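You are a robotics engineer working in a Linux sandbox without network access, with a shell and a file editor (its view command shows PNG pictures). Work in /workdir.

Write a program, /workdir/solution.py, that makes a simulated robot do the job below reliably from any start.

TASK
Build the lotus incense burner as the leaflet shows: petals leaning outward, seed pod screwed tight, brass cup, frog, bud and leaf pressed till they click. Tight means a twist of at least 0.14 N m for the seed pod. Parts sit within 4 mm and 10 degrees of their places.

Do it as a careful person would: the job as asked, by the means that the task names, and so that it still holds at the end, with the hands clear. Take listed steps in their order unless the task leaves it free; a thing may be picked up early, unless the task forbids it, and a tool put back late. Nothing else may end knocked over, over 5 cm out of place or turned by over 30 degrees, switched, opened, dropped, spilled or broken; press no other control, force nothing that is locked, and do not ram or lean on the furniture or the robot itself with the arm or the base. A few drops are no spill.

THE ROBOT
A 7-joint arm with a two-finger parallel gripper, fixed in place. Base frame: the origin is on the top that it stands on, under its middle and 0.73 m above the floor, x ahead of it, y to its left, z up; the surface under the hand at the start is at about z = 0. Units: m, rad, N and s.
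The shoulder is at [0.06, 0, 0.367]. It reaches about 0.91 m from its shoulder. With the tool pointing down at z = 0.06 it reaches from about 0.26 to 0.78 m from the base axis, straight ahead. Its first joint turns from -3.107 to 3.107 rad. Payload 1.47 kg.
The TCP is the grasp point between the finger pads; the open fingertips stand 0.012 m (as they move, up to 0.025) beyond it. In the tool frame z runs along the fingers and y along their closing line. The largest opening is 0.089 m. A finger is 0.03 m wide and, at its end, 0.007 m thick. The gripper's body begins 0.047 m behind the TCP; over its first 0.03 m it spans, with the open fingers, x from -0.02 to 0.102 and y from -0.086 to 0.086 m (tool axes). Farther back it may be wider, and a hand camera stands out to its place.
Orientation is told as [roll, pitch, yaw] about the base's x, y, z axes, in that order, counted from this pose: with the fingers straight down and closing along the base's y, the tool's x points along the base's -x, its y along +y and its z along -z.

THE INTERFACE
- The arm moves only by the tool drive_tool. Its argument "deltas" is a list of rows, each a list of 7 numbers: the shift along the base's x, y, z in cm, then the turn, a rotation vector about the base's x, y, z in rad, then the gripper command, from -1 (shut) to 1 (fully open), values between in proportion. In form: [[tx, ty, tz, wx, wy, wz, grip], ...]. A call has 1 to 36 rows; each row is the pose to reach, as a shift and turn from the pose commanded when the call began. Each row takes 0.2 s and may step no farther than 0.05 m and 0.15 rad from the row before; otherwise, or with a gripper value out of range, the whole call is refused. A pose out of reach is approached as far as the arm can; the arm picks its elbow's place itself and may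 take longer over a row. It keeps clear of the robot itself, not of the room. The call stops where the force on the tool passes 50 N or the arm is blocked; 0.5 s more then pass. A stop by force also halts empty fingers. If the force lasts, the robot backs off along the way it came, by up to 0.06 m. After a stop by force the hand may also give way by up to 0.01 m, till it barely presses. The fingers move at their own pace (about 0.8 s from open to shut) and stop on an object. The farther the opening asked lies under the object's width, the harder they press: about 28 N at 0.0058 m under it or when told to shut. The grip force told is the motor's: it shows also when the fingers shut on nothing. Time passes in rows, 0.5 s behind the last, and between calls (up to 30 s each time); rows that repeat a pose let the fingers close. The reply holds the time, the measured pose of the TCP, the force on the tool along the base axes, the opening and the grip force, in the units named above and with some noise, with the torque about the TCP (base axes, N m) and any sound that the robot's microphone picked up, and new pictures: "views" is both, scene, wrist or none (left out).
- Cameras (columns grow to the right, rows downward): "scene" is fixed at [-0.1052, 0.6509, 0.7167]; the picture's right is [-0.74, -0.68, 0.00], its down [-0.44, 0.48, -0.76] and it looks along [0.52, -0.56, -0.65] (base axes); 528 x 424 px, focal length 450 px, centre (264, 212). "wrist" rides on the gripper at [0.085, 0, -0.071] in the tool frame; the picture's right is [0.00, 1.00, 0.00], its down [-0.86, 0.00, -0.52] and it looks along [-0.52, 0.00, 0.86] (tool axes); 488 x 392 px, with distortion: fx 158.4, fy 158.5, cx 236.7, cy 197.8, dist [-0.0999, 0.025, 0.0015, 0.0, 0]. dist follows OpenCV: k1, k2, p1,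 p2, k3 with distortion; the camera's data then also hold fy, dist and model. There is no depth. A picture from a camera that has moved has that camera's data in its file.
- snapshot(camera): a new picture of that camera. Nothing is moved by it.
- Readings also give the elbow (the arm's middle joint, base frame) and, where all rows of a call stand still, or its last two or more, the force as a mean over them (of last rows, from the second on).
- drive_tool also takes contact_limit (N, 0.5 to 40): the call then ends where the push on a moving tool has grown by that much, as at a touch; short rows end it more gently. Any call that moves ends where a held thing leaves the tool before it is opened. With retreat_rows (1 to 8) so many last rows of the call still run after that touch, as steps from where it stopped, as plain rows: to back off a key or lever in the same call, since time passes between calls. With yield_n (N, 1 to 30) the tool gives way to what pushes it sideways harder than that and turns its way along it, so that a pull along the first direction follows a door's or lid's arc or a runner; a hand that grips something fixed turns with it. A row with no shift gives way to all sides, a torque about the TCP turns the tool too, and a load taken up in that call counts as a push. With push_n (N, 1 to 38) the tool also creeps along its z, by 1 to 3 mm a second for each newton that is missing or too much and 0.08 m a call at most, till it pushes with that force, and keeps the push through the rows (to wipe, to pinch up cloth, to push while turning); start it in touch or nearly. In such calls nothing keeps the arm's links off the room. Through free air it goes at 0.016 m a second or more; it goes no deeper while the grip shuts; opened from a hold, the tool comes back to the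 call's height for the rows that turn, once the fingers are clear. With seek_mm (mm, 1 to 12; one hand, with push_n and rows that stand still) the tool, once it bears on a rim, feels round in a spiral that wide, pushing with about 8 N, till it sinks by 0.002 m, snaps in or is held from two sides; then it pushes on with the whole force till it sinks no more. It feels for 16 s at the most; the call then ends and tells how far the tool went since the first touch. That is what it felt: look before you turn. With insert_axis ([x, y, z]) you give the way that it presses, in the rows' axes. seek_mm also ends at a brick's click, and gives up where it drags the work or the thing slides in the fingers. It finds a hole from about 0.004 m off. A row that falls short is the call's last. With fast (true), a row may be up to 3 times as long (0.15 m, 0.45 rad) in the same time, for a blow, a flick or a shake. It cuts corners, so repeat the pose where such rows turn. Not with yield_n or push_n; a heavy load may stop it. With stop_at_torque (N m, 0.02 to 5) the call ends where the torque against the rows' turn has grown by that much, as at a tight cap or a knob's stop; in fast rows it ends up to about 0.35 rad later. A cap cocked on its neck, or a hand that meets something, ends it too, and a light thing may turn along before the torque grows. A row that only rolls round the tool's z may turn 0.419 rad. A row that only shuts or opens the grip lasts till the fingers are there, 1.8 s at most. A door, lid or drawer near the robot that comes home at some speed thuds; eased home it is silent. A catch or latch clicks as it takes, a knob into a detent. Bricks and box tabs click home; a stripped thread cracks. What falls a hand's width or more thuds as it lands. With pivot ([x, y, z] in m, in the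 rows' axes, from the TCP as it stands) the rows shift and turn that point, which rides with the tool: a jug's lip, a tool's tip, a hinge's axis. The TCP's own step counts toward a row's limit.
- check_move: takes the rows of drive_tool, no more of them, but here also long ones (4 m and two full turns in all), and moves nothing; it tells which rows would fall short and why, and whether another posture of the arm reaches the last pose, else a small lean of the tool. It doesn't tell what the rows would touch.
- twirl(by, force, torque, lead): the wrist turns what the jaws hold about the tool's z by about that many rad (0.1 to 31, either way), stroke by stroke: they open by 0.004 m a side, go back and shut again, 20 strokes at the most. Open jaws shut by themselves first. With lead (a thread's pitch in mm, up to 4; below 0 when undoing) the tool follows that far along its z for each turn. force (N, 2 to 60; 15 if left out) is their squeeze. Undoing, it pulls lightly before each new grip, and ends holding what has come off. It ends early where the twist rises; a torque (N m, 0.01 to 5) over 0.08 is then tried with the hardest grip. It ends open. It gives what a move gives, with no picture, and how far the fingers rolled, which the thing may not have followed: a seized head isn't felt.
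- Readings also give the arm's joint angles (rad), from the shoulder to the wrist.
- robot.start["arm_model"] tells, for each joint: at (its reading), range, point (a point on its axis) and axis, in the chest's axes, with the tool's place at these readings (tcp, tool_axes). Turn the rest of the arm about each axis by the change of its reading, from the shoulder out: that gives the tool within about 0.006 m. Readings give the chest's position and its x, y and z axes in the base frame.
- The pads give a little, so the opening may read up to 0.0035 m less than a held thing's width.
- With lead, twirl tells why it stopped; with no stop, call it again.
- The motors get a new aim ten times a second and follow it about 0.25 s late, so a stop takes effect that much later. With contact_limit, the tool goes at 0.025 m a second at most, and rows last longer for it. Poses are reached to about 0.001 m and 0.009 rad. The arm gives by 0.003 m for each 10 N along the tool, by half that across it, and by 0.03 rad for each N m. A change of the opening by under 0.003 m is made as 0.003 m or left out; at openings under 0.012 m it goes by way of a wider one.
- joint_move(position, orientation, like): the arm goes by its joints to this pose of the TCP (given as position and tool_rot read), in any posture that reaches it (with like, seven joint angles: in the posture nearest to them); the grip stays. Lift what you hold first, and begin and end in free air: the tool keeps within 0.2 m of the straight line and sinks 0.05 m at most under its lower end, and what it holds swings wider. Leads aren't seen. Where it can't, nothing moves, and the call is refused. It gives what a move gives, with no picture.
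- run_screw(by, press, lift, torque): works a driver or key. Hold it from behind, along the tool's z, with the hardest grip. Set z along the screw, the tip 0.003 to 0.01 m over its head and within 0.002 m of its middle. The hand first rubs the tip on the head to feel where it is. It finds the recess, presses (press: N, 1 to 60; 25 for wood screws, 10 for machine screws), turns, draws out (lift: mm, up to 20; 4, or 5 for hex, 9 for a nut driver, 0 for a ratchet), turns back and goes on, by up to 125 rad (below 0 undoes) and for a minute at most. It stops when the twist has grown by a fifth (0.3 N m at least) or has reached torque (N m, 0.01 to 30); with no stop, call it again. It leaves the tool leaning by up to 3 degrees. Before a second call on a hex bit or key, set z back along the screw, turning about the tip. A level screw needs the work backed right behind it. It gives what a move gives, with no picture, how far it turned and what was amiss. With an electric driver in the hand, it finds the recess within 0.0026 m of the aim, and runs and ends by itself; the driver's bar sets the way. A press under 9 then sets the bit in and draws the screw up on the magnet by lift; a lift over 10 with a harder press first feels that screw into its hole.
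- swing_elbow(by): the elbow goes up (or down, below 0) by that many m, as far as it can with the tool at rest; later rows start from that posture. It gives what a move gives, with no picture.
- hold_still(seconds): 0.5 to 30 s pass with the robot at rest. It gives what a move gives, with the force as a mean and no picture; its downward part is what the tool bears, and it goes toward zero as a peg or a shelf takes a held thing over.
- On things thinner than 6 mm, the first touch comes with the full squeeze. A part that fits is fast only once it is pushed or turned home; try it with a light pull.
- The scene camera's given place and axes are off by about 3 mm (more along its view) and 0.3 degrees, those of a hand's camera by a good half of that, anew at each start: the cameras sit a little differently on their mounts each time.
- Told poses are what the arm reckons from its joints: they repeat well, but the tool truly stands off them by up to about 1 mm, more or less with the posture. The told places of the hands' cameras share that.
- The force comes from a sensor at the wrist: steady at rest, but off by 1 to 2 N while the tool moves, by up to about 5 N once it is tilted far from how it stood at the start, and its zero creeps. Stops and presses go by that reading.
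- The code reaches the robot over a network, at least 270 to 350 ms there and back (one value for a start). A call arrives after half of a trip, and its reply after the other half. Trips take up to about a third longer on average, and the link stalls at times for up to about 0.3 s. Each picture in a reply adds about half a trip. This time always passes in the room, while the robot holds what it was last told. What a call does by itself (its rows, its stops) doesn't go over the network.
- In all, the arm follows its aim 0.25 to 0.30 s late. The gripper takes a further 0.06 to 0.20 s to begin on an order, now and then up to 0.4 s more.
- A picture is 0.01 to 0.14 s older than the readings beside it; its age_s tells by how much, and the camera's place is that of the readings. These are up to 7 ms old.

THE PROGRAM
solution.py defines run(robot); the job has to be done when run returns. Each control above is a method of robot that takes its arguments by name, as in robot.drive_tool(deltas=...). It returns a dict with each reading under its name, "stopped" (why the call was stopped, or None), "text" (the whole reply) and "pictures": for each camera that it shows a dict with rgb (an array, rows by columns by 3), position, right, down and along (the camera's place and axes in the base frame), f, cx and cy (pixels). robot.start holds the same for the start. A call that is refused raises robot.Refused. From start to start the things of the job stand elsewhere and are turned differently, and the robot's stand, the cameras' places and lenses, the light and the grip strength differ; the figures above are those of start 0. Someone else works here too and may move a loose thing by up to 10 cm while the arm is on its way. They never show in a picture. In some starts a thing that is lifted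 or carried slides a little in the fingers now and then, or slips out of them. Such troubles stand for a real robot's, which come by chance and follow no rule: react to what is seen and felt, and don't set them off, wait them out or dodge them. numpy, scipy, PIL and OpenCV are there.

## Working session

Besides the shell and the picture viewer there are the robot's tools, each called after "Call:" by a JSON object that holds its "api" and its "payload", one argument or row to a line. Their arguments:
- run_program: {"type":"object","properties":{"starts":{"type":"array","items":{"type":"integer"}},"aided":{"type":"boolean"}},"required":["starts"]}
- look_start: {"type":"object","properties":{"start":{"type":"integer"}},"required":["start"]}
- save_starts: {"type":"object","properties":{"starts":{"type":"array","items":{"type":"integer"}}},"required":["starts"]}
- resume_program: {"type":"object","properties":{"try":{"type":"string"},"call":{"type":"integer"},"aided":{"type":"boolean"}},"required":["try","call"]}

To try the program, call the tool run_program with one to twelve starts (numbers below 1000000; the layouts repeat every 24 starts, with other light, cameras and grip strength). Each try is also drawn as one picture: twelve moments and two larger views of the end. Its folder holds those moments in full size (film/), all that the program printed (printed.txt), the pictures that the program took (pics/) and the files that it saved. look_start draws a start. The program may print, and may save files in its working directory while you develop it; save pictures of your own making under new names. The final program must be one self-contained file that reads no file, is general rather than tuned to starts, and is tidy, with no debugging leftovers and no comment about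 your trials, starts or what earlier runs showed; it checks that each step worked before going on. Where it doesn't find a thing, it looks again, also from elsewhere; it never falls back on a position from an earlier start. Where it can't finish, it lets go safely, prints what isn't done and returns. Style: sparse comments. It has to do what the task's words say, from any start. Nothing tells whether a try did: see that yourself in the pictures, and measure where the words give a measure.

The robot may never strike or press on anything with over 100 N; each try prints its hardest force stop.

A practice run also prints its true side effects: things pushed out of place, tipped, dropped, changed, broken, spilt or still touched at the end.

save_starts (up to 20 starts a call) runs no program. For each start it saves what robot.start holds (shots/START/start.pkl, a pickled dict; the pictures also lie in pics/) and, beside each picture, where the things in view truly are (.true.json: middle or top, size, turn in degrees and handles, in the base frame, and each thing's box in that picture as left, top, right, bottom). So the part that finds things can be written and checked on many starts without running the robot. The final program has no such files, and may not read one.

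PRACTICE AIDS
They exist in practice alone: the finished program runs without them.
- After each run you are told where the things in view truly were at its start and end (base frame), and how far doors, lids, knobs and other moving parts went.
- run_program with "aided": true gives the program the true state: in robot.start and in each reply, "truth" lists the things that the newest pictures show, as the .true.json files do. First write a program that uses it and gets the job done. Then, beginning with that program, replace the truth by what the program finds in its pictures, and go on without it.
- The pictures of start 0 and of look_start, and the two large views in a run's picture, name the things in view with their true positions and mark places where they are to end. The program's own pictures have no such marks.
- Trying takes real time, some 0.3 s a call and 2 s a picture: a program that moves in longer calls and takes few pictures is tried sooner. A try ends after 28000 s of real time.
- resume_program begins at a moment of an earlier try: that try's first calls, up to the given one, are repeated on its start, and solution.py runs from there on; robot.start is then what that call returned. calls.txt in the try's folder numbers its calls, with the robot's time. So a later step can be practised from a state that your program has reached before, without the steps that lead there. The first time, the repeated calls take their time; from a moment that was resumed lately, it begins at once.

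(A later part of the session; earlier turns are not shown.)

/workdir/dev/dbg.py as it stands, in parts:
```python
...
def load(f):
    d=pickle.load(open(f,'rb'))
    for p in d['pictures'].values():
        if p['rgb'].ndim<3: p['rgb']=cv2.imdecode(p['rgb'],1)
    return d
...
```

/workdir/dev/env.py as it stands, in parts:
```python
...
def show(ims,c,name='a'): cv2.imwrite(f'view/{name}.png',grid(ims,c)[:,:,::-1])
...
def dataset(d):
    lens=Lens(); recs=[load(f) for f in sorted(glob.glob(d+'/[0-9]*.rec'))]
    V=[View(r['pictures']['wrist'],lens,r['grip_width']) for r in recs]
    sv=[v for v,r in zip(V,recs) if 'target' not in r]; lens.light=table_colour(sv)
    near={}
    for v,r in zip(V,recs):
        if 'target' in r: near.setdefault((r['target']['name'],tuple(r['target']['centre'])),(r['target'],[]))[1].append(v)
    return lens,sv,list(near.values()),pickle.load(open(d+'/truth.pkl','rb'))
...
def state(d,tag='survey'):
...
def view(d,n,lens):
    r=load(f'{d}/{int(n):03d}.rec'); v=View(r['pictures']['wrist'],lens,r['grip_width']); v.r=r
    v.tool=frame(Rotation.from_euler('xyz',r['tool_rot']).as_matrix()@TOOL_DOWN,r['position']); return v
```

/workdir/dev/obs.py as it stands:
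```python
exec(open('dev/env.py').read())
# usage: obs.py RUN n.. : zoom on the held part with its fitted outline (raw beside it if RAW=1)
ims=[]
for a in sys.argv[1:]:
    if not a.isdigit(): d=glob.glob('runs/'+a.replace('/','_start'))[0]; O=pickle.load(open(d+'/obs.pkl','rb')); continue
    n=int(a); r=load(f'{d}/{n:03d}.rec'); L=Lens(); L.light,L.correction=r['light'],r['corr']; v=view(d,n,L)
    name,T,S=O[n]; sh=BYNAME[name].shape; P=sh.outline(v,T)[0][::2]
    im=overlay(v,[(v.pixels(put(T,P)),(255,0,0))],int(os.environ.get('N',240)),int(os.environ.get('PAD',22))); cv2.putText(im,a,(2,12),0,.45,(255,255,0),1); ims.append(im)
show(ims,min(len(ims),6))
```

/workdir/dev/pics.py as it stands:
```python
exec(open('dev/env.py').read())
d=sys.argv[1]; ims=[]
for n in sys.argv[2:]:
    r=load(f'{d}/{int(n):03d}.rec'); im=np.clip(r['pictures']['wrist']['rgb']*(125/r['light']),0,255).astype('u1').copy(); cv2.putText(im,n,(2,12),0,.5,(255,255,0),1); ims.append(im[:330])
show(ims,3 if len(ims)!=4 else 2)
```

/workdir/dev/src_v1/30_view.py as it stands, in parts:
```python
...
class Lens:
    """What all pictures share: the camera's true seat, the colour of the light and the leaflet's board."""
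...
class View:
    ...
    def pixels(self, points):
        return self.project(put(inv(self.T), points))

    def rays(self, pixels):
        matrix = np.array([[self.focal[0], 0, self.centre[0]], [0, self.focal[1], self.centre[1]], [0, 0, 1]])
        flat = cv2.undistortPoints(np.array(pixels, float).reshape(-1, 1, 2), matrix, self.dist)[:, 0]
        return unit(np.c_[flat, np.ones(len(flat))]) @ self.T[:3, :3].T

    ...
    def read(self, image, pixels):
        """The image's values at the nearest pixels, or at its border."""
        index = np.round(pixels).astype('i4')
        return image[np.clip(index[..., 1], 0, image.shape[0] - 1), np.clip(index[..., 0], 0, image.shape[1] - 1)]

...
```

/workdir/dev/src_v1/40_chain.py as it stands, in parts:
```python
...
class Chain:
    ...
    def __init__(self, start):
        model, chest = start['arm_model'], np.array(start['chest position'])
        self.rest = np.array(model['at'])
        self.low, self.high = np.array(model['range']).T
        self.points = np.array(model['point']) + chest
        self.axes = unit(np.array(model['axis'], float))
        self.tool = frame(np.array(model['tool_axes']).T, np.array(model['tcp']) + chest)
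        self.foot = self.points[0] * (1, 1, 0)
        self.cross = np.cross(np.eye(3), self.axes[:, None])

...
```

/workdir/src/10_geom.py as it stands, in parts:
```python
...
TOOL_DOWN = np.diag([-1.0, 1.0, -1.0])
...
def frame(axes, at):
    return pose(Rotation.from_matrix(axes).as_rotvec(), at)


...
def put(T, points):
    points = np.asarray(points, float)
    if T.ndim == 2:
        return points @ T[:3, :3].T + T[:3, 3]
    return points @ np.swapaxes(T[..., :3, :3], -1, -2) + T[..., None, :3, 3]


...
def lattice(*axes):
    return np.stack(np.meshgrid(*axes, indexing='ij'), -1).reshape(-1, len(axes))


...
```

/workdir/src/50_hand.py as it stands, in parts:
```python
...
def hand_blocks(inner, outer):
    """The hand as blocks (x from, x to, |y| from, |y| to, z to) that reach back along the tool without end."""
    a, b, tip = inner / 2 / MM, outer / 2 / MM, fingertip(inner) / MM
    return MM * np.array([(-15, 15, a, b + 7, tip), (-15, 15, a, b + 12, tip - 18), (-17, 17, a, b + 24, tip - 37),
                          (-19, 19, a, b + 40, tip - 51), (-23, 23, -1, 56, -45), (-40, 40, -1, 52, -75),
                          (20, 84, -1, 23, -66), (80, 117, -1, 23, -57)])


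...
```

View /workdir/view/a.png

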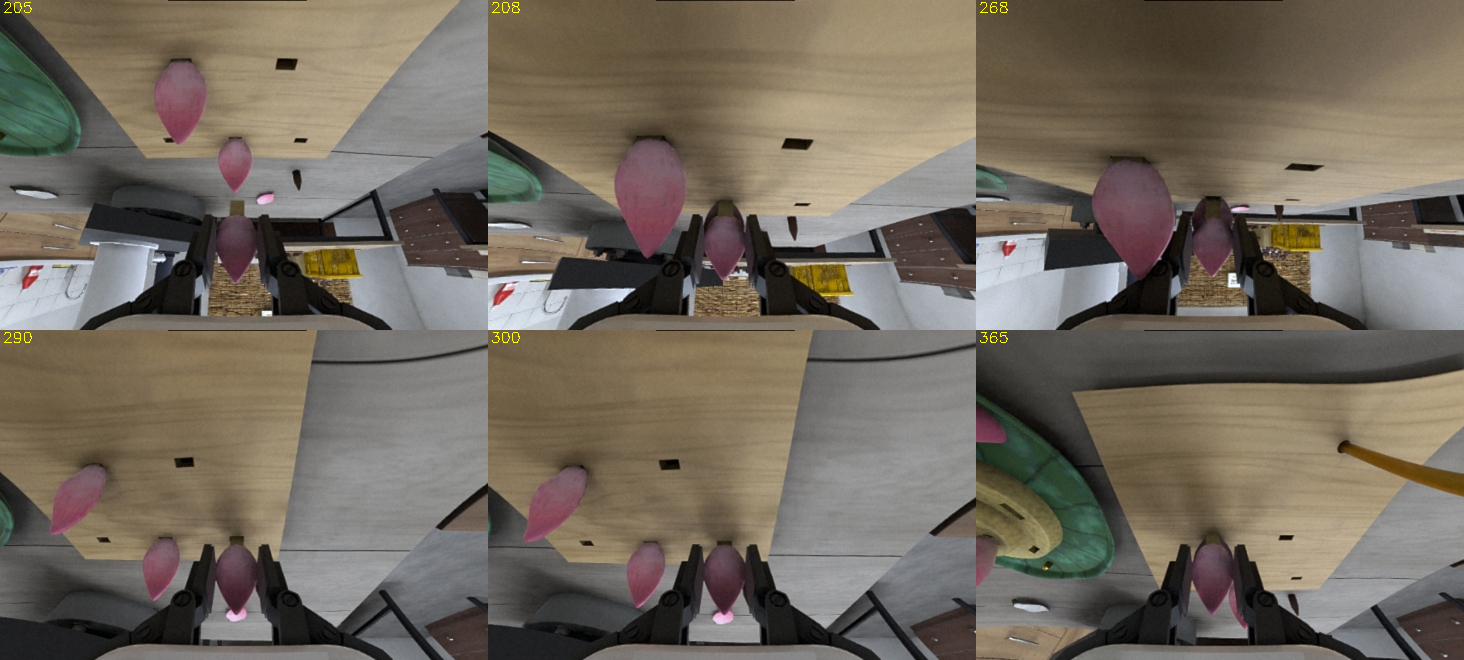

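```bash
cd /workdir && sed -n '223,250p;380,408p' runs/018_start30/log.txt | cut -c1-100; export OMP_NUM_THREADS=1; N=300 PAD=14 python dev/obs.py 018/30 283 284 286 290 310
```

```text
  held #281 w34.0 s0.74 -9.6,0.6,20.1 -0,-1,-1
   #282 h79.4 -2.3,1.9 r 0.8,-1.3,0.7 s91 f79 F -0,-0,-1 
   #283 h35.1 -0.2,-0.7 r 0.0,-0.1,0.2 s95 f67 F -0,0,-0 
   #284 h17.4 -0.3,0.3 r 0.2,1.2,0.2 s89 f65 F -0,0,-1 
   #285 h11.2 0.3,-0.6 r -0.3,-1.2,-0.1 s86 f63 F -0,-0,0 L3
   #286 h11.1 0.3,-0.6 r -0.3,-1.3,-0.1 s87 f63 F -0,0,-0 L4
   #287 h11.1 0.4,-0.6 r -0.3,-1.2,-0.1 s87 f64 F -0,0,-0 L6
   #288 h11.0 0.4,-0.6 r -0.4,-1.3,-0.1 s87 f62 F -0,0,0 L9
   #289 h16.8 -0.8,-0.1 r -0.2,0.5,-0.2 s87 f64 F -0,0,-1 
   #290 h11.1 0.6,-0.2 r -0.1,-1.7,-0.1 s87 f62 F -0,-0,-0 L3
   #291 h11.1 0.7,-0.4 r -0.1,-1.6,-0.1 s87 f62 F 0,-1,0 L4
   #292 h11.0 0.8,-0.5 r -0.1,-1.7,-0.1 s87 f61 F -0,0,0 L6
   #293 h11.0 0.8,-0.5 r -0.0,-1.6,-0.1 s86 f62 F -0,0,0 L9
   #294 h15.9 0.5,-0.6 r 0.0,0.5,-0.2 s88 f64 F 0,-0,-1 
   #295 h11.1 0.7,0.1 r -0.2,-2.0,0.3 s86 f58 F -1,1,-0 L3
   #296 h7.9 0.1,0.2 r -0.2,-2.0,0.3 s86 f56 F -0,0,-1 L4
   #297 h7.6 0.8,-0.1 r -0.2,-2.1,0.2 s85 f58 F 0,0,-1 L4
   #298 h7.2 0.7,-0.0 r -0.1,-1.9,0.2 s83 f57 F 0,0,-1 L6
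   #299 h6.0 0.4,-0.1 r -0.1,-1.5,0.3 s82 f59 F 0,0,-1 L9
   #300 h4.8 0.4,-0.0 r -0.2,-1.6,0.3 s79 f57 F 0,1,-1 L9
   #301 h3.5 0.5,-0.2 r -0.3,-1.6,0.3 s80 f58 F 0,0,-2 L9
   #302 h1.5 0.7,-0.1 r -0.4,-1.6,0.2 s85 f61 F 0,0,0 L9
   #303 h1.5 0.7,-0.2 r -0.4,-1.6,0.3 s86 f59 F 0,-0,0 L9
   #304 h15.9 -0.7,-0.6 r -0.1,-0.0,0.3 s87 f65 F 0,0,-1 
   #305 h11.9 1.2,0.3 r -0.0,-1.8,-0.2 s85 f62 F 0,0,-0 L3
   #306 h12.0 1.2,0.4 r -0.0,-1.7,-0.1 s86 f61 F 1,0,0 L4
   #307 h8.7 1.0,0.1 r -0.0,-1.6,0.1 s84 f60 F 1,0,-1 L6
   #308 h8.3 0.8,0.1 r -0.0,-1.6,0.1 s85 f60 F 1,0,-1 L6
  plan 1.0 dish 273,-168,41 t0 y130 lean 10 12 pad 11,0,21  in 0s
  held #441 w34.0 s0.77 10.6,0.8,19.9 1,3,1
   #442 h82.1 0.2,0.5 r -0.8,1.9,-0.9 s83 f86 F 0,-0,-0 
   #443 h34.8 0.1,-0.0 r -0.0,1.4,0.1 s88 f81 F -0,0,-0 
   #444 h16.8 0.6,-0.2 r -0.2,-0.4,0.0 s76 f81 F 0,0,-1 
   #445 h2.6 0.1,-0.3 r -0.0,-0.0,0.0 s78 f78 F 0,0,-1 L3
   #446 h1.8 0.1,-0.3 r -0.1,0.0,-0.0 s76 f78 F 0,0,-2 L4
   #447 h1.6 0.1,-0.3 r -0.1,0.1,-0.0 s75 f77 F -0,0,-1 L4
   #448 h1.6 0.1,-0.2 r -0.1,0.0,0.0 s78 f77 F -0,0,-1 L6
   #449 h1.6 0.1,-0.3 r -0.1,0.1,0.1 s75 f77 F -0,0,-1 L9
   #450 h15.9 0.0,-0.2 r 0.2,0.0,0.0 s75 f78 F -0,0,-1 
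   #451 h1.6 0.2,0.0 r -0.0,0.0,0.1 s70 f78 F 0,0,0 L3
   #452 h1.5 0.2,-0.0 r -0.2,0.0,0.1 s72 f78 F 0,-0,0 L4
   #453 h1.7 0.3,0.1 r 0.1,-0.0,0.0 s75 f77 F 0,0,0 L6
   #454 h1.6 0.2,0.1 r 0.0,-0.0,0.1 s71 f78 F 0,0,0 L9
   #455 h16.0 0.2,0.1 r 0.1,-0.0,0.1 s72 f81 F 0,0,-1 
   #456 h6.6 -0.1,-0.1 r 0.1,0.0,0.1 s76 f80 F -1,1,-1 L3
   #457 h3.0 0.2,0.1 r 0.1,-0.4,-0.0 s74 f81 F -1,1,-0 L4
   #458 h3.0 0.1,0.1 r 0.1,-0.3,-0.0 s76 f80 F -1,0,-0 L4
   #459 h2.6 0.1,0.2 r 0.2,-0.3,-0.1 s81 f79 F -0,0,-1 L6
   #460 h1.8 0.2,0.1 r 0.2,-0.4,-0.3 s76 f77 F -0,0,0 L9
   #461 h1.7 0.3,0.2 r 0.2,-0.5,-0.3 s73 f77 F -0,0,-0 L9
   #462 h16.0 -0.8,0.0 r -0.1,0.1,-0.2 s72 f80 F 0,0,-1 
   #463 h3.0 0.2,0.1 r 0.0,-0.3,0.2 s69 f78 F 1,-1,-1 L3
   #464 h2.5 0.3,-0.1 r 0.2,-0.3,0.1 s72 f79 F 0,-1,-0 L4
   #465 h1.6 0.3,0.0 r 0.1,-0.3,0.1 s74 f81 F 0,-0,0 L6
   #466 h1.6 0.4,-0.0 r 0.0,-0.4,0.1 s68 f79 F 0,0,0 L6
   #467 h0.9 3.3,1.3 r 1.4,2.1,-0.2 s0 f81 F -0,0,0 L9
  seated #468 True s0.92 1.8,0.1,2.3 r -0.7,1.0,-0.1
```

View /workdir/view/a.png

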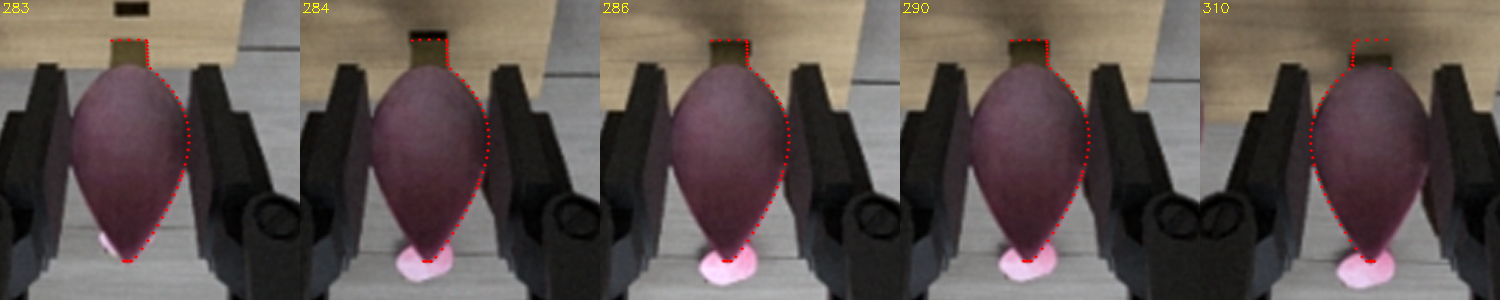

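```bash
cd /workdir && export OMP_NUM_THREADS=1 && ls shots/6 shots/6/pics && cat dev/lay.py && python - <<'E'
import json,glob,numpy as np
for s in range(24):
    seen={}
    for f in glob.glob(f'shots/{s}/pics/*.true.json'):
        d=json.load(open(f)); d=d if isinstance(d,list) else d.get('things',d)
        for t in d:
            c=t.get('centre') or t.get('middle') or t.get('top')
            seen[(t['name'],tuple(np.round(c,3)))]=t
    out=[]
    for (n,c),t in seen.items():
        if any(k in n for k in('petal','pod','cup','cone','frog','bud','leaf')) and 'leaflet' not in n and 'rack' not in n:
            dx=abs(c[0])-.14; dy=abs(c[1])-.215
            d=np.hypot(max(dx,0),max(dy,0)) if max(dx,dy)>0 else max(dx,dy)
            if d<.07: out.append(f"{n[:12]} {c[0]*1000:.0f},{c[1]*1000:.0f} d{d*1000:.0f} t{t.get('tilt',0):.0f}")
    print(s,len(seen),out)
E
python dev/pics.py runs/018_start30 469 470 471 472
```

```text
shots/6:
pics
start.pkl

shots/6/pics:
000_scene.json
000_scene.png
000_scene.true.json
000_wrist.json
000_wrist.png
000_wrist.true.json
import json,glob,pickle,numpy as np,sys
for s in range(24):
    T={}
    for f in sorted(glob.glob(f'shots/{s}/pics/*.true.json')):
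        d=json.load(open(f)); d=d if isinstance(d,list) else d.get('things',d)
        for t in d: T[(t['name'],tuple(np.round(t['centre'],2)))]=t
    ab={'small pink petal':'p','large white petal':'w','lotus leaf dish':'D','seed pod':'pod','incense cone':'cone','burner frog':'frog','lotus bud':'bud','lotus leaf':'leaf'}
    out=[]
    for (n,_),t in sorted(T.items()):
        c=np.array(t['centre'])*1000; a=ab.get(n,n)
        if a in('p','w','leaf','D','frog'): out.append(f"{a}({c[0]:.0f},{c[1]:.0f},y{t['yaw']:.0f}"+(f",t{t['tilt']:.0f}" if t['tilt'] not in (52,69,0) else '')+')')
    print(s,' '.join(out))
0 16 []
1 16 ['large white  170,183 d30 t52']
2 16 ['large white  186,83 d46 t52', 'large white  201,-5 d61 t52']
3 16 ['small pink p 188,-117 d48 t2']
4 16 []
5 16 ['small pink p 161,-215 d21 t69', 'small pink p 170,-134 d30 t69']
6 16 ['small pink p 106,-265 d50 t2', 'small pink p -132,-220 d5 t69']
7 16 []
8 16 []
9 16 []
10 16 ['small pink p 169,-190 d29 t69']
11 16 ['small pink p 57,-263 d48 t69', 'large white  136,243 d28 t52']
12 16 []
13 16 []
14 16 []
15 16 []
16 16 ['small pink p 210,-9 d70 t2']
17 16 []
18 16 ['small pink p 146,-222 d9 t69']
19 16 ['small pink p 154,-148 d14 t69']
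20 16 ['small pink p 96,-211 d-4 t2']
21 16 []
22 16 []
23 16 ['small pink p 83,-238 d23 t2']
```

View /workdir/view/a.png

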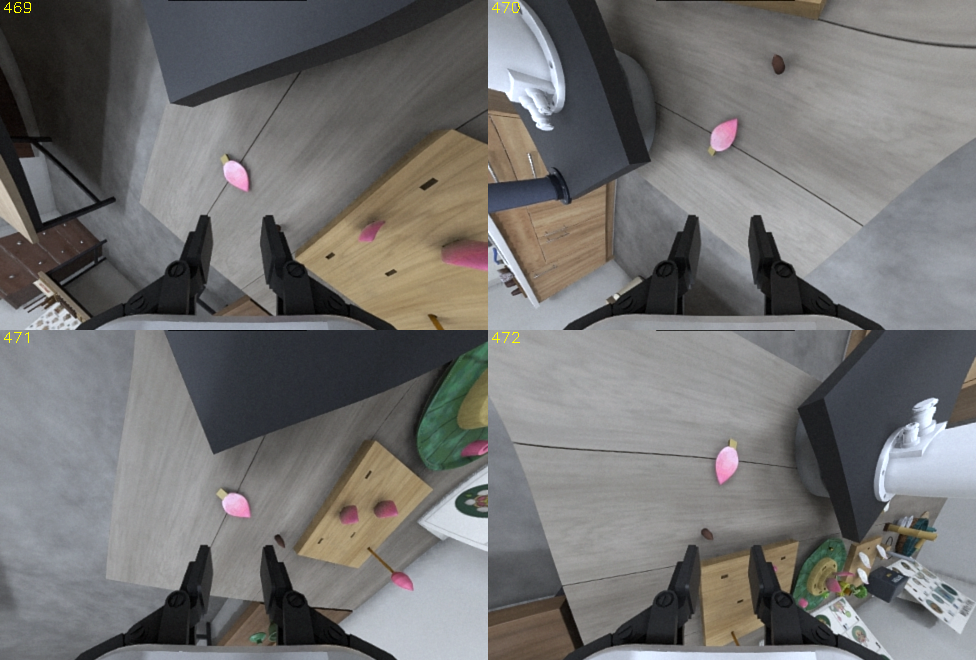

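```bash
cd /workdir && export OMP_NUM_THREADS=1 && cat > /tmp/t.py <<'E'
exec(open('dev/env.py').read())
ims=[]
def box(v,im,x0,x1,y0,y1,z):
    c=np.array([(x0,y0,z),(x1,y0,z),(x1,y1,z),(x0,y1,z),(x0,y0,z)])
    P=np.vstack([np.linspace(a,b,30) for a,b in zip(c,c[1:])]); P=P[put(inv(v.T),P)[:,2]>.05]
    for p in v.pixels(P): cv2.circle(im,tuple(map(int,p)),1,(255,0,0),-1)
for d,ns in(('runs/018_start30',(469,470,472)),):
    W,K=state(d)
    for n in ns:
        v=view(d,n,W.lens); im=v.rgb.copy(); box(v,im,-.14,.14,-.215,.215,.1); ims.append(cv2.resize(im,(528,424)))
for s in (0,6,20):
    st=pickle.load(open(f'shots/{s}/start.pkl','rb')); v=View(st['pictures']['scene'],Lens(),0.08); im=v.rgb.copy(); box(v,im,-.14,.14,-.215,.215,.1); ims.append(im); print(st['pictures']['scene']['position'],st['chest position'],st['arm_model']['point'][0],st['arm_model']['axis'][0],list(st))
show(ims,3)
E
python /tmp/t.py
```

```text
[-0.11  0.65  0.72] [-0.0001, 0.0, 0.3672] [0.06, 0.0, 0.0] [0.0, 0.0, 1.0] ['stopped', 'text', 't', 'position', 'tool_rot', 'contact_force', 'torque', 'grip_width', 'grasp_force', 'joint angles', 'elbow', 'chest position', 'chest axes', 'pictures', 'arm_model']
[0.23 0.49 0.91] [0.0, 0.0001, 0.3672] [0.06, 0.0, 0.0] [0.0, 0.0, 1.0] ['stopped', 'text', 't', 'position', 'tool_rot', 'contact_force', 'torque', 'grip_width', 'grasp_force', 'joint angles', 'elbow', 'chest position', 'chest axes', 'pictures', 'arm_model']
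[0.42 0.64 0.73] [-0.0002, -0.0002, 0.3671] [0.06, 0.0, 0.0] [0.0, 0.0, 1.0] ['stopped', 'text', 't', 'position', 'tool_rot', 'contact_force', 'torque', 'grip_width', 'grasp_force', 'joint angles', 'elbow', 'chest position', 'chest axes', 'pictures', 'arm_model']
```

View /workdir/view/a.png

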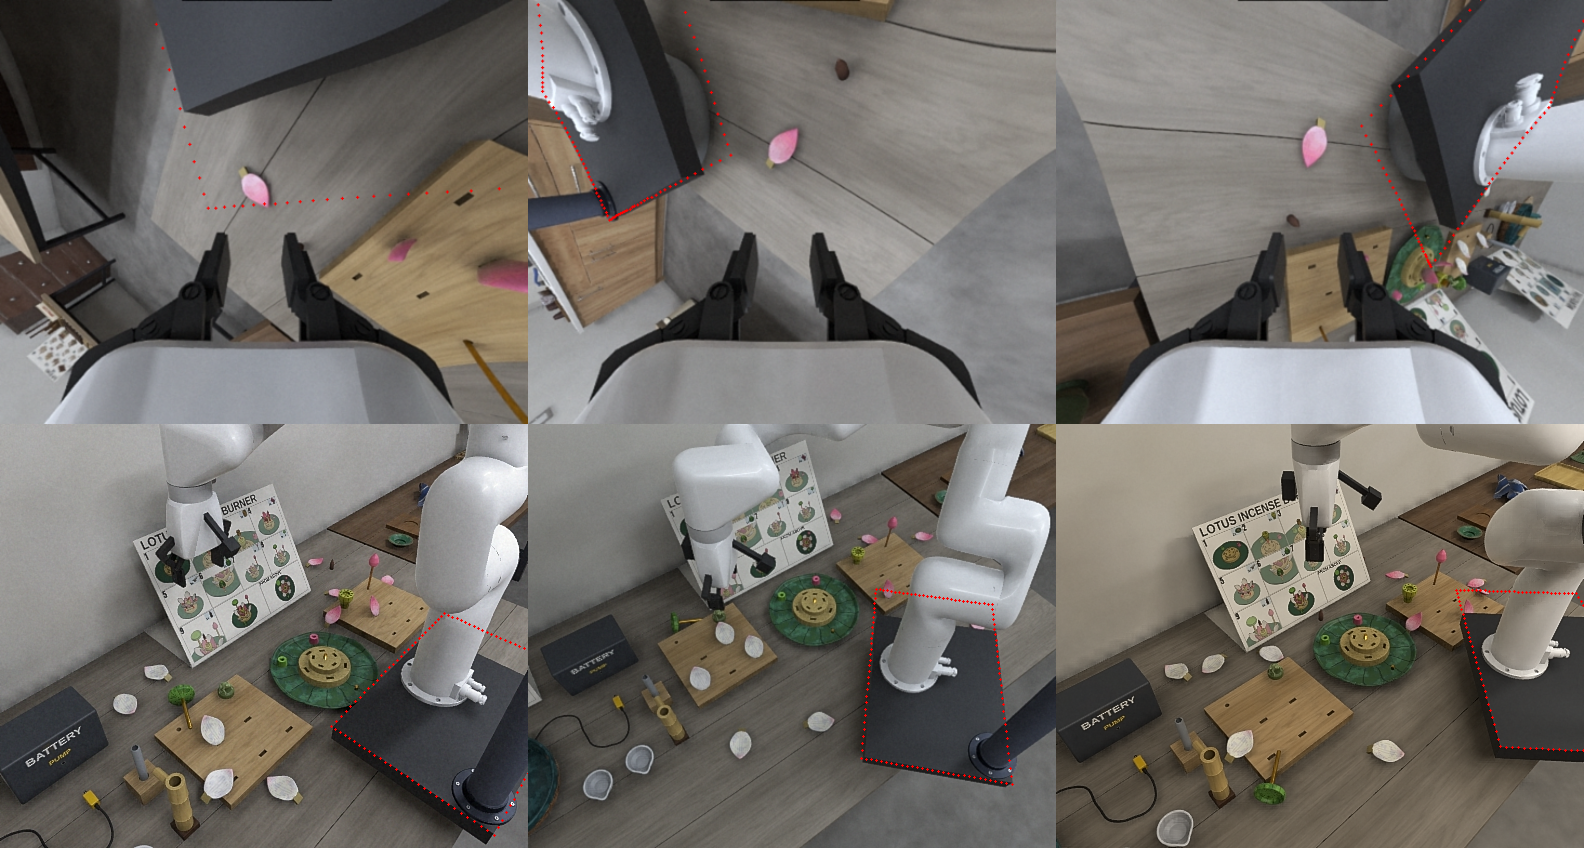

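```bash
cd /workdir && export OMP_NUM_THREADS=1 && cat > /tmp/t.py <<'E'
exec(open('dev/env.py').read())
d='runs/018_start30'; W,K=state(d)
for n,px in((469,(183,112)),(470,(153,178)),(472,(351,83))):
    v=view(d,n,W.lens); px=np.array(px)*(488/528,392/424); r=v.rays([px])[0]; e=v.T[:3,3]; print(e+r*(0.1-e[2])/r[2])
ims=[]
for s in (20,6,0,3,9,14):
    st=pickle.load(open(f'shots/{s}/start.pkl','rb')); v=View(st['pictures']['scene'],Lens(),0.08)
    T=frame(Rotation.from_euler('xyz',st['tool_rot']).as_matrix()@TOOL_DOWN,st['position'])
    B=hand_blocks(st['grip_width'],st['grip_width'])
    P=np.vstack([lattice(b[:2],(-b[3],b[3]),[b[4]]) for b in B[[0,4,5,6,7]]])
    c=v.pixels(put(T,[(0.03,0,-.09)]))[0]; k=3.2; M=np.array([[k,0,220-k*c[0]],[0,k,220-k*c[1]]])
    im=cv2.warpAffine(v.rgb,M,(440,440),flags=cv2.INTER_CUBIC)
    for p in v.pixels(put(T,P))@M[:,:2].T+M[:,2]: cv2.circle(im,tuple(map(int,p)),2,(255,0,0),-1)
    ims.append(im)
show(ims,3)
E
python /tmp/t.py
```

```text
[-0.14 -0.13  0.1 ]
[-0.14 -0.13  0.1 ]
[-0.14 -0.15  0.1 ]
```

View /workdir/view/a.png

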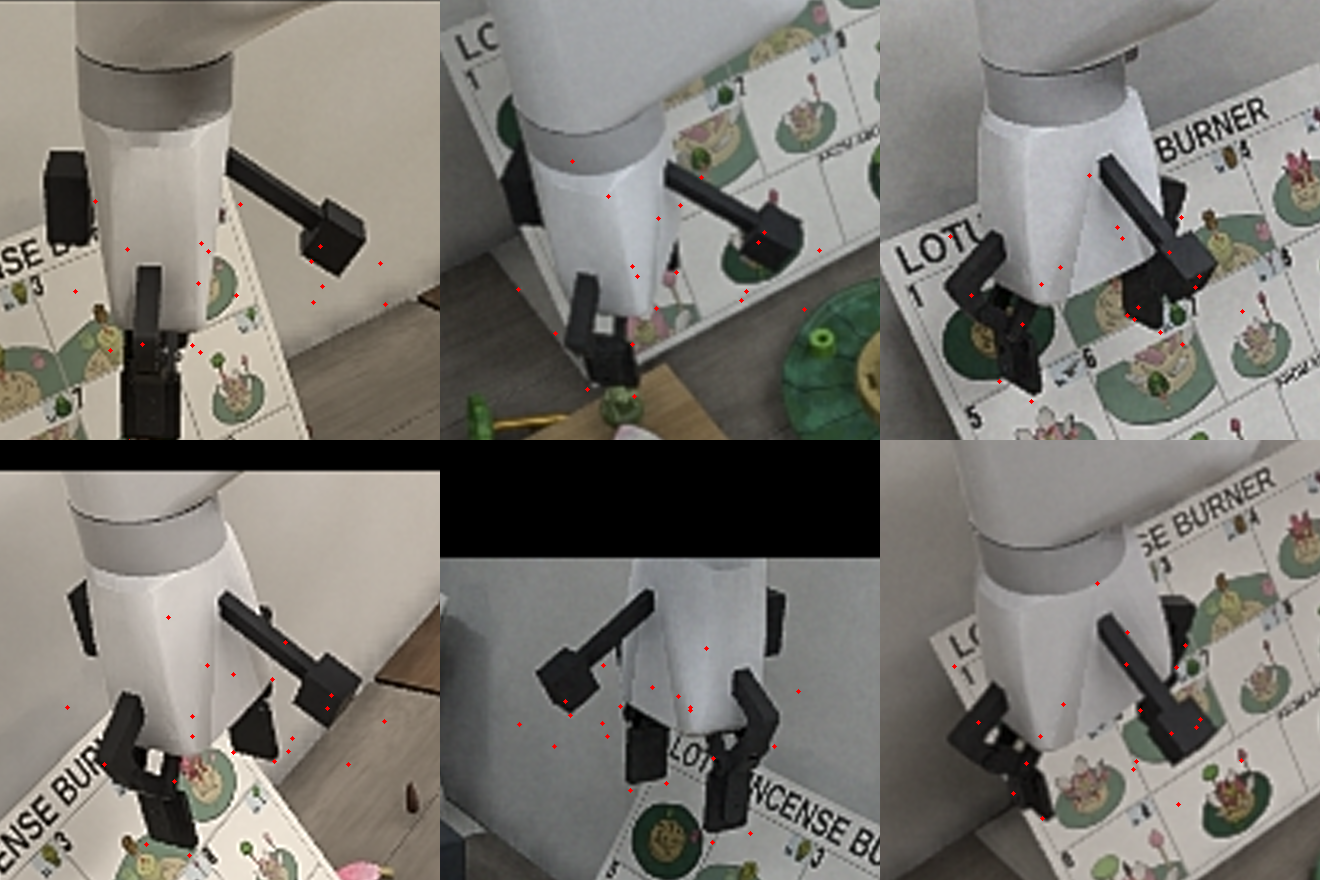

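```bash
cd /workdir && export OMP_NUM_THREADS=1 && cat > /tmp/t.py <<'E'
exec(open('dev/env.py').read())
ims=[]
def box(v,im,x0,x1,y0,y1,z):
    c=np.array([(x0,y0,z),(x1,y0,z),(x1,y1,z),(x0,y1,z),(x0,y0,z)])
    P=np.vstack([np.linspace(a,b,12) for a,b in zip(c,c[1:])]); P=P[put(inv(v.T),P)[:,2]>.05]
    for p in v.pixels(P): cv2.circle(im,tuple(map(int,p)),3,(255,0,0),-1)
for s in range(24):
    st=pickle.load(open(f'shots/{s}/start.pkl','rb')); v=View(st['pictures']['scene'],Lens(),0.08); im=v.rgb.copy(); box(v,im,-.14,.14,-.135,.215,.1); im=cv2.resize(im,(264,212),interpolation=cv2.INTER_AREA); cv2.putText(im,str(s),(2,12),0,.5,(255,255,0),1); ims.append(im)
show(ims,6)
E
python /tmp/t.py
```

```text
(no output)
```

View /workdir/view/a.png

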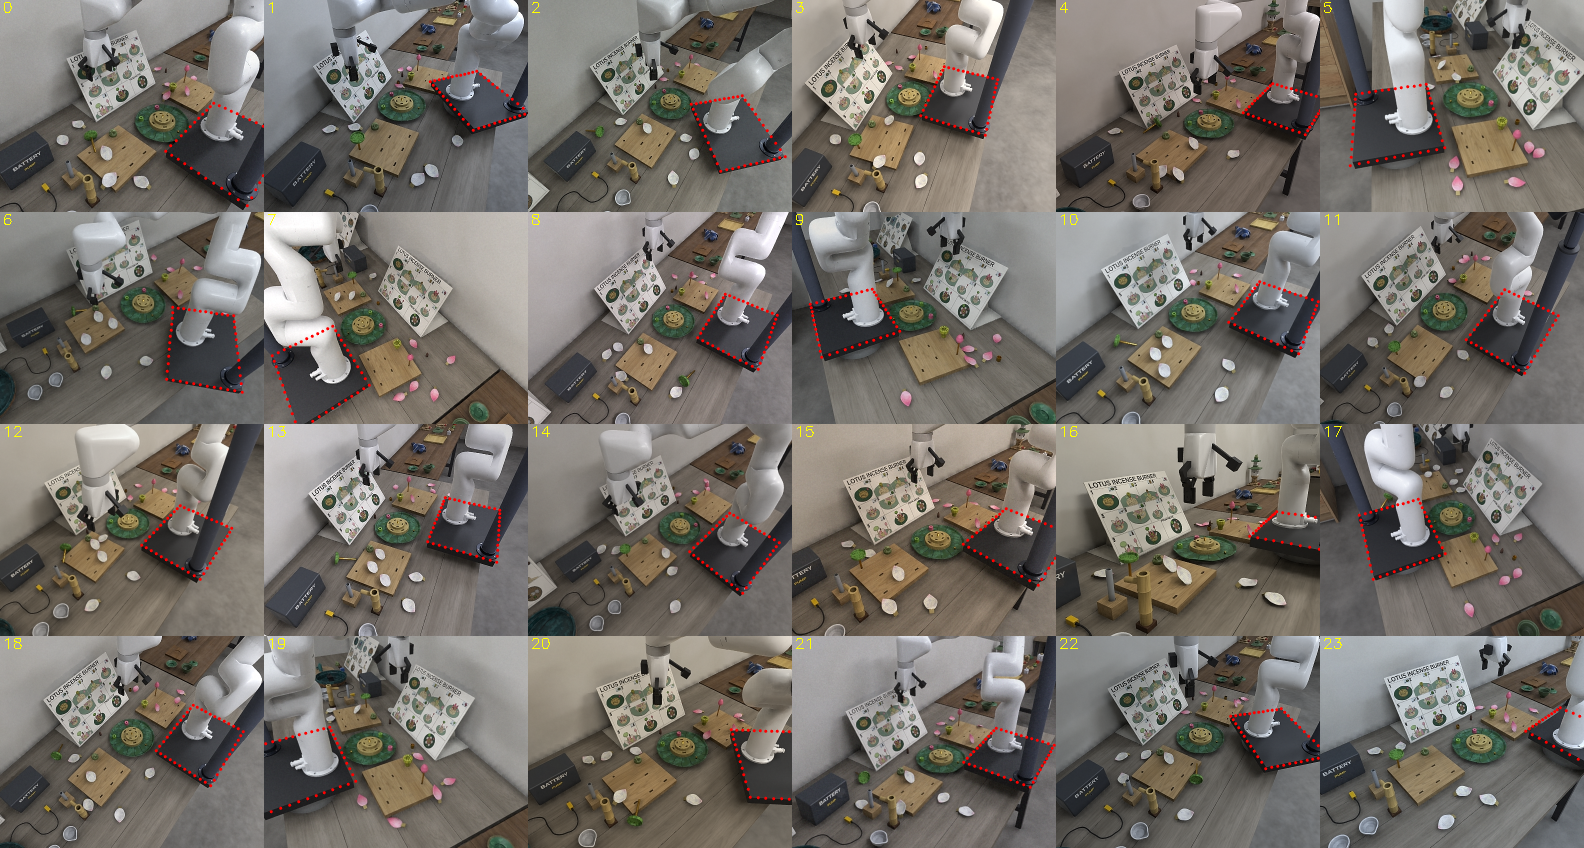

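```bash
cd /workdir && ls runs/018_start30 | grep -v -E '\.rec$|\.state$'; grep -h seated runs/01[78]*/log.txt; cat runs/018_start30/printed.txt | tail -5 | cut -c1-600; python - <<'E'
import json
d=json.load(open('/workdir/shots/6/pics/000_scene.true.json')); d=d if isinstance(d,list) else d.get('things',d)
for t in d: print({k:v for k,v in t.items() if k!='box'})
E
```

```text
calls.txt
film
film.png
log.txt
obs.pkl
pics
printed.txt
solution.py
  seated #53 True s0.92 0.6,0.5,-0.4 r 0.3,3.4,-0.1
  seated #468 True s0.92 1.8,0.1,2.3 r -0.7,1.0,-0.1
Not done: the pink petal and the steps after it.
{'name': 'lotus leaf dish', 'centre': [0.294, -0.191, 0.028], 'size': [0.24, 0.24, 0.055], 'yaw': -139.0, 'tilt': 0, 'foot_top_z': [0.0, 0.055]}
{'name': 'small pink petal', 'centre': [0.106, -0.265, 0.039], 'size': [0.024, 0.034, 0.064], 'yaw': -45.0, 'tilt': 2, 'foot_top_z': [0.007, 0.071]}
{'name': 'small pink petal', 'centre': [-0.132, -0.22, 0.005], 'size': [0.024, 0.034, 0.064], 'yaw': -62.0, 'tilt': 69, 'foot_top_z': [-0.018, 0.028]}
{'name': 'small pink petal', 'centre': [0.281, -0.573, 0.005], 'size': [0.024, 0.034, 0.064], 'yaw': -76.0, 'tilt': 69, 'foot_top_z': [-0.018, 0.028]}
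{'name': 'small pink petal', 'centre': [0.011, -0.525, 0.005], 'size': [0.024, 0.034, 0.064], 'yaw': -168.0, 'tilt': 69, 'foot_top_z': [-0.018, 0.028]}
{'name': 'small pink petal', 'centre': [0.17, -0.484, 0.005], 'size': [0.024, 0.034, 0.064], 'yaw': 172.0, 'tilt': 69, 'foot_top_z': [-0.018, 0.028]}
{'name': 'large white petal', 'centre': [0.521, 0.078, 0.037], 'size': [0.041, 0.046, 0.06], 'yaw': -44.0, 'tilt': 2, 'foot_top_z': [0.006, 0.067]}
{'name': 'large white petal', 'centre': [0.235, 0.122, 0.006], 'size': [0.041, 0.046, 0.06], 'yaw': -162.0, 'tilt': 52, 'foot_top_z': [-0.029, 0.041]}
{'name': 'large white petal', 'centre': [0.418, -0.029, 0.037], 'size': [0.041, 0.046, 0.06], 'yaw': -44.0, 'tilt': 2, 'foot_top_z': [0.006, 0.067]}
{'name': 'large white petal', 'centre': [0.397, 0.2, 0.006], 'size': [0.041, 0.046, 0.06], 'yaw': 100.0, 'tilt': 52, 'foot_top_z': [-0.029, 0.041]}
{'name': 'large white petal', 'centre': [0.498, -0.054, 0.037], 'size': [0.041, 0.046, 0.06], 'yaw': -44.0, 'tilt': 2, 'foot_top_z': [0.006, 0.067]}
{'name': 'seed pod', 'centre': [0.199, -0.371, 0.041], 'size': [0.037, 0.037, 0.042], 'yaw': 45.0, 'tilt': 0, 'foot_top_z': [0.02, 0.062]}
{'name': 'lotus bud', 'centre': [0.118, -0.45, 0.066], 'size': [0.026, 0.026, 0.123], 'yaw': -135.0, 'tilt': 3, 'foot_top_z': [0.003, 0.128]}
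{'name': 'lotus leaf', 'centre': [0.604, -0.092, 0.015], 'size': [0.054, 0.054, 0.091], 'yaw': 173.0, 'tilt': 74, 'foot_top_z': [-0.027, 0.058]}
{'name': 'burner frog', 'centre': [0.53, -0.11, 0.036], 'size': [0.034, 0.034, 0.033], 'yaw': -134.0, 'tilt': 0, 'foot_top_z': [0.02, 0.053]}
{'name': 'petal rack', 'centre': [0.51, -0.015, 0.01], 'size': [0.22, 0.21, 0.02], 'yaw': -134.0, 'tilt': 0, 'foot_top_z': [0.0, 0.02]}
```

```bash
cd /workdir && sed -n '1,32p' runs/018_start31/log.txt | cut -c1-150; sed -n '1,30p' runs/018_start30/log.txt | cut -c1-150
```

```text
survey 60.6 2 se89/1 bu60/2 le82/1 fr71/1 pi89/70 pi85/70 pi81/114 pi87/70 pi88/69 wh88/1 wh88/51 wh89/51 wh92/51 wh48/45 br67/1 in77/0
#15 c34 t91 seed pod 354,-17,21 t2 y-127 m0.87 v2
  plan 0.5 dish 286,198,41 t0 y0 lean 2 0 pad 0,-0,13  in 0s
  held #18 w36.8 s0.81 -0.3,-0.2,14.2 -2,-2,1
   #19 h78.6 1.1,0.7 r 2.3,-1.7 s73 f92 F 0,-0,-0 
   #20 h36.0 -0.4,0.1 r 0.0,-0.2 s80 f92 F -0,0,-0 
   #21 h18.5 0.2,-0.6 r 0.1,-0.2 s75 f92 F 0,-0,0 
   #22 h4.0 0.5,0.1 r 0.5,-0.8 s22 f89 F -1,0,-1 L3
     fingers rolled: 9.006
     fingers rolled: 9.006
     fingers rolled: 0.524 stopped: the twist at the wrist rose to the torque asked for
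#26 c64 t231 brass cup 439,296,0 t0 y-111 m0.66 v2
  plan 0.6 dish 287,198,77 t0 y0 lean 0 0 pad -0,0,22  in 0s
  confirm #26 0.7,0.4,-1.2
! #28 c72 advance the brass cup has moved
#31 c78 t260 brass cup 438,296,0 t0 y-31 m0.66 v2
  plan 1.1 dish 287,198,77 t0 y0 lean 0 0 pad -0,0,22  in 0s
  confirm #31 0.5,0.6,-0.7
  confirm #32 0.4,-0.0,-1.1
  held #34 w18.1 s0.76 -1.4,-0.4,22.2 2,-0,0
   #35 h80.1 2.5,-0.1 r -1.5,1.4 s78 f91 F 0,0,0 
   #36 h28.3 -0.5,-0.3 r -0.3,-0.2 s70 f91 F 0,0,0 
   #37 h10.2 -0.6,0.2 r -0.1,0.3 s71 f90 F -0,0,0 
   #38 h5.1 0.5,0.6 r -0.3,-0.7 s80 f92 F 0,0,0 L3
   #39 h5.2 0.6,0.8 r -0.3,-0.7 s82 f91 F -0,0,0 L6
   #40 h5.0 0.6,0.7 r -0.2,-0.7 s81 f90 F -0,0,1 L9
   #41 h9.3 0.6,0.9 r 0.0,-0.3 s67 f91 F 0,0,-0 
   #42 h3.8 0.6,-0.8 r -0.3,-0.8 s83 f90 F 0,-0,0 L3
   #43 h3.4 0.7,-1.0 r -0.3,-0.7 s82 f91 F 0,-0,0 L6
   #44 h3.5 0.7,-0.9 r -0.2,-0.6 s82 f90 F 0,-1,1 L9
   #45 h0.7 2.4,-3.7 r 2.2,-0.1 s38 f91 F 1,-3,2 L18
   #46 h-3.2 2.5,-3.3 r 14.2,8.6 s35 f90 F 1,-1,1 L18
survey 58.2 2 se91/1 bu71/3 le72/74 fr78/1 pi90/70 pi88/69 pi90/69 pi84/68 pi68/2 wh93/51 wh88/51 wh92/1 wh90/1 wh89/1 br78/1 in82/1
#16 c34 t84 seed pod 198,-369,20 t1 y-9 m0.88 v2
  plan 0.0 dish 293,-191,41 t0 y-49 lean 1 0 pad -0,-0,13  in 0s
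  held #19 w36.7 s0.77 0.7,0.8,13.6 1,-2,2
   #20 h79.7 -0.4,0.8 r -0.1,-2.4 s71 f92 F 0,0,-0 
   #21 h35.6 0.1,0.1 r 0.3,-0.2 s81 f92 F 0,-0,-0 
   #22 h18.3 -0.1,0.0 r 0.3,0.2 s80 f89 F 0,-0,-0 
   #23 h4.6 -0.0,0.2 r 1.0,-1.2 s80 f89 F 0,-0,-3 L3
     fingers rolled: 9.006
     fingers rolled: 9.006
     fingers rolled: 0.524 stopped: the twist at the wrist rose to the torque asked for
#27 c63 t233 brass cup -93,-421,-0 t1 y-164 m0.75 v2
  plan 0.7 dish 292,-190,77 t0 y-49 lean 8 8 pad 0,-0,23  out 0s
  held #30 w17.6 s0.77 -1.1,1.3,21.7 1,-1,-1
   #31 h82.1 1.2,0.5 r 1.1,1.3 s91 f94 F 0,-0,0 
   #32 h28.3 -0.3,0.8 r 0.7,-0.8 s72 f93 F 0,-0,-0 
   #33 h10.1 -0.1,-0.4 r -0.5,-0.1 s70 f91 F -0,-0,-0 
   #34 h4.9 0.3,-0.1 r 0.2,-0.5 s63 f90 F 0,0,0 L3
   #35 h4.8 0.3,-0.1 r 0.3,-0.6 s63 f90 F 0,0,0 L6
   #36 h4.3 0.1,-0.1 r 0.3,-0.8 s59 f91 F 0,0,0 L9
   #37 h9.8 -0.0,0.0 r 0.1,-0.1 s75 f91 F -0,0,-0 
   #38 h4.6 0.3,0.1 r 0.4,-0.4 s63 f90 F -0,0,0 L3
   #39 h4.5 0.1,0.1 r 0.3,-0.3 s60 f90 F -0,0,0 L6
   #40 h4.3 -0.1,0.1 r 0.2,-0.2 s63 f90 F -0,0,0 L9
     heard: snap
   #41 h-0.8 -0.3,0.1 r 0.8,-1.4 s18 f89 F 0,-1,-3 L18
#45 c97 t304 pink petal 99,-258,20 t3 y-46 m0.85 v2
  plan 0.1 dish 266,-198,41 t0 y-158 lean 27 24 pad -4,0,17  out 0s
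  held #48 w33.6 s0.80 -3.8,1.3,16.5 0,1,-2
   #49 h79.7 1.8,-0.5 r 0.6,-0.7,1.3 s82 f90 F 0,0,-1 
```

```bash
cd /workdir && export OMP_NUM_THREADS=1; N=250 PAD=20 python dev/obs.py 018/31 38 42 44 45 46 47 018/30 34 40 41; sed -n '33,38p' runs/018_start31/log.txt | cut -c1-120; grep -A22 "brass cup" runs/018_start33/log.txt | head -50 | cut -c1-100 | grep -E "#|heard" | tail -22
```

```text
   #47 h-3.9 2.5,-3.7 r 13.4,9.4 s0 f92 F 1,-2,2 L18
   #48 h-5.6 3.3,-5.3 r 18.7,13.4 s0 f91 F 0,0,2 L27
   #49 h-5.6 3.3,-5.2 r 18.9,13.6 s95 f91 F -0,0,1 L27
   #50 h-5.6 3.3,-5.2 r 18.9,13.6 s96 f92 F -0,0,1 L34
   #51 h-5.5 3.4,-5.2 r 18.9,13.6 s93 f91 F -0,-0,2 L40
   #52 h12.1 1.7,-2.0 r 21.3,13.8 s24 f89 F 0,0,0 
   #37 h4.2 -0.4,-0.6 r -0.9,0.6 s79 f86 F 0,-0,-0 L3
   #38 h4.5 -0.2,-0.5 r -0.9,0.6 s81 f85 F 0,-0,1 L6
   #39 h4.4 -0.3,-0.5 r -1.2,0.6 s83 f86 F 0,-0,1 L9
   #40 h9.2 -0.3,-0.5 r -0.2,0.5 s74 f85 F 1,-0,-1 
   #41 h4.9 0.2,-0.2 r -1.1,0.0 s76 f84 F 0,-0,-0 L3
   #42 h4.9 0.2,-0.2 r -1.1,0.0 s75 f84 F 0,-0,0 L6
   #43 h4.4 -0.3,-0.2 r -1.1,-0.0 s82 f85 F 0,-0,1 L9
   #44 h8.9 -0.2,-0.2 r -0.3,-0.1 s77 f84 F 1,-1,-1 
   #45 h5.4 0.5,0.5 r -0.6,0.1 s84 f84 F 0,-0,-0 L3
   #46 h5.5 0.7,0.5 r -0.5,0.0 s80 f84 F 0,-0,0 L6
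   #47 h8.8 0.9,0.6 r 0.7,-0.2 s76 f85 F 0,-0,-0 
   #48 h4.6 -0.2,-1.1 r -1.5,0.6 s82 f85 F 0,-0,-0 L3
   #49 h4.6 -0.1,-1.0 r -1.4,0.5 s83 f85 F 0,-0,0 L6
   #50 h4.1 -0.6,-0.9 r -1.4,0.6 s82 f86 F 0,-0,0 L9
   #51 h0.3 -1.4,-0.5 r -2.4,0.8 s78 f85 F -1,-0,4 L18
   #52 h-0.7 -1.7,-0.6 r -4.5,0.9 s84 f84 F -1,-0,5 L18
   #53 h1.9 -1.7,-1.4 r 0.2,-2.7 s24 f85 F -1,-0,5 L18
! #126 c192 advance the brass cup does not go in
   #128 h0.5 -79.8,-0.7 r 0.2,0.5 s84 f70 F 0,0,0 
   #129 h-0.4 -21.8,0.9 r -0.0,-0.1 s79 f70 F 0,0,-0 
  found #133 247,-184,39 t180 y76 m0.41
#136 c215 t601 brass cup 321,556,9 t90 y178 m0.57 v2
```

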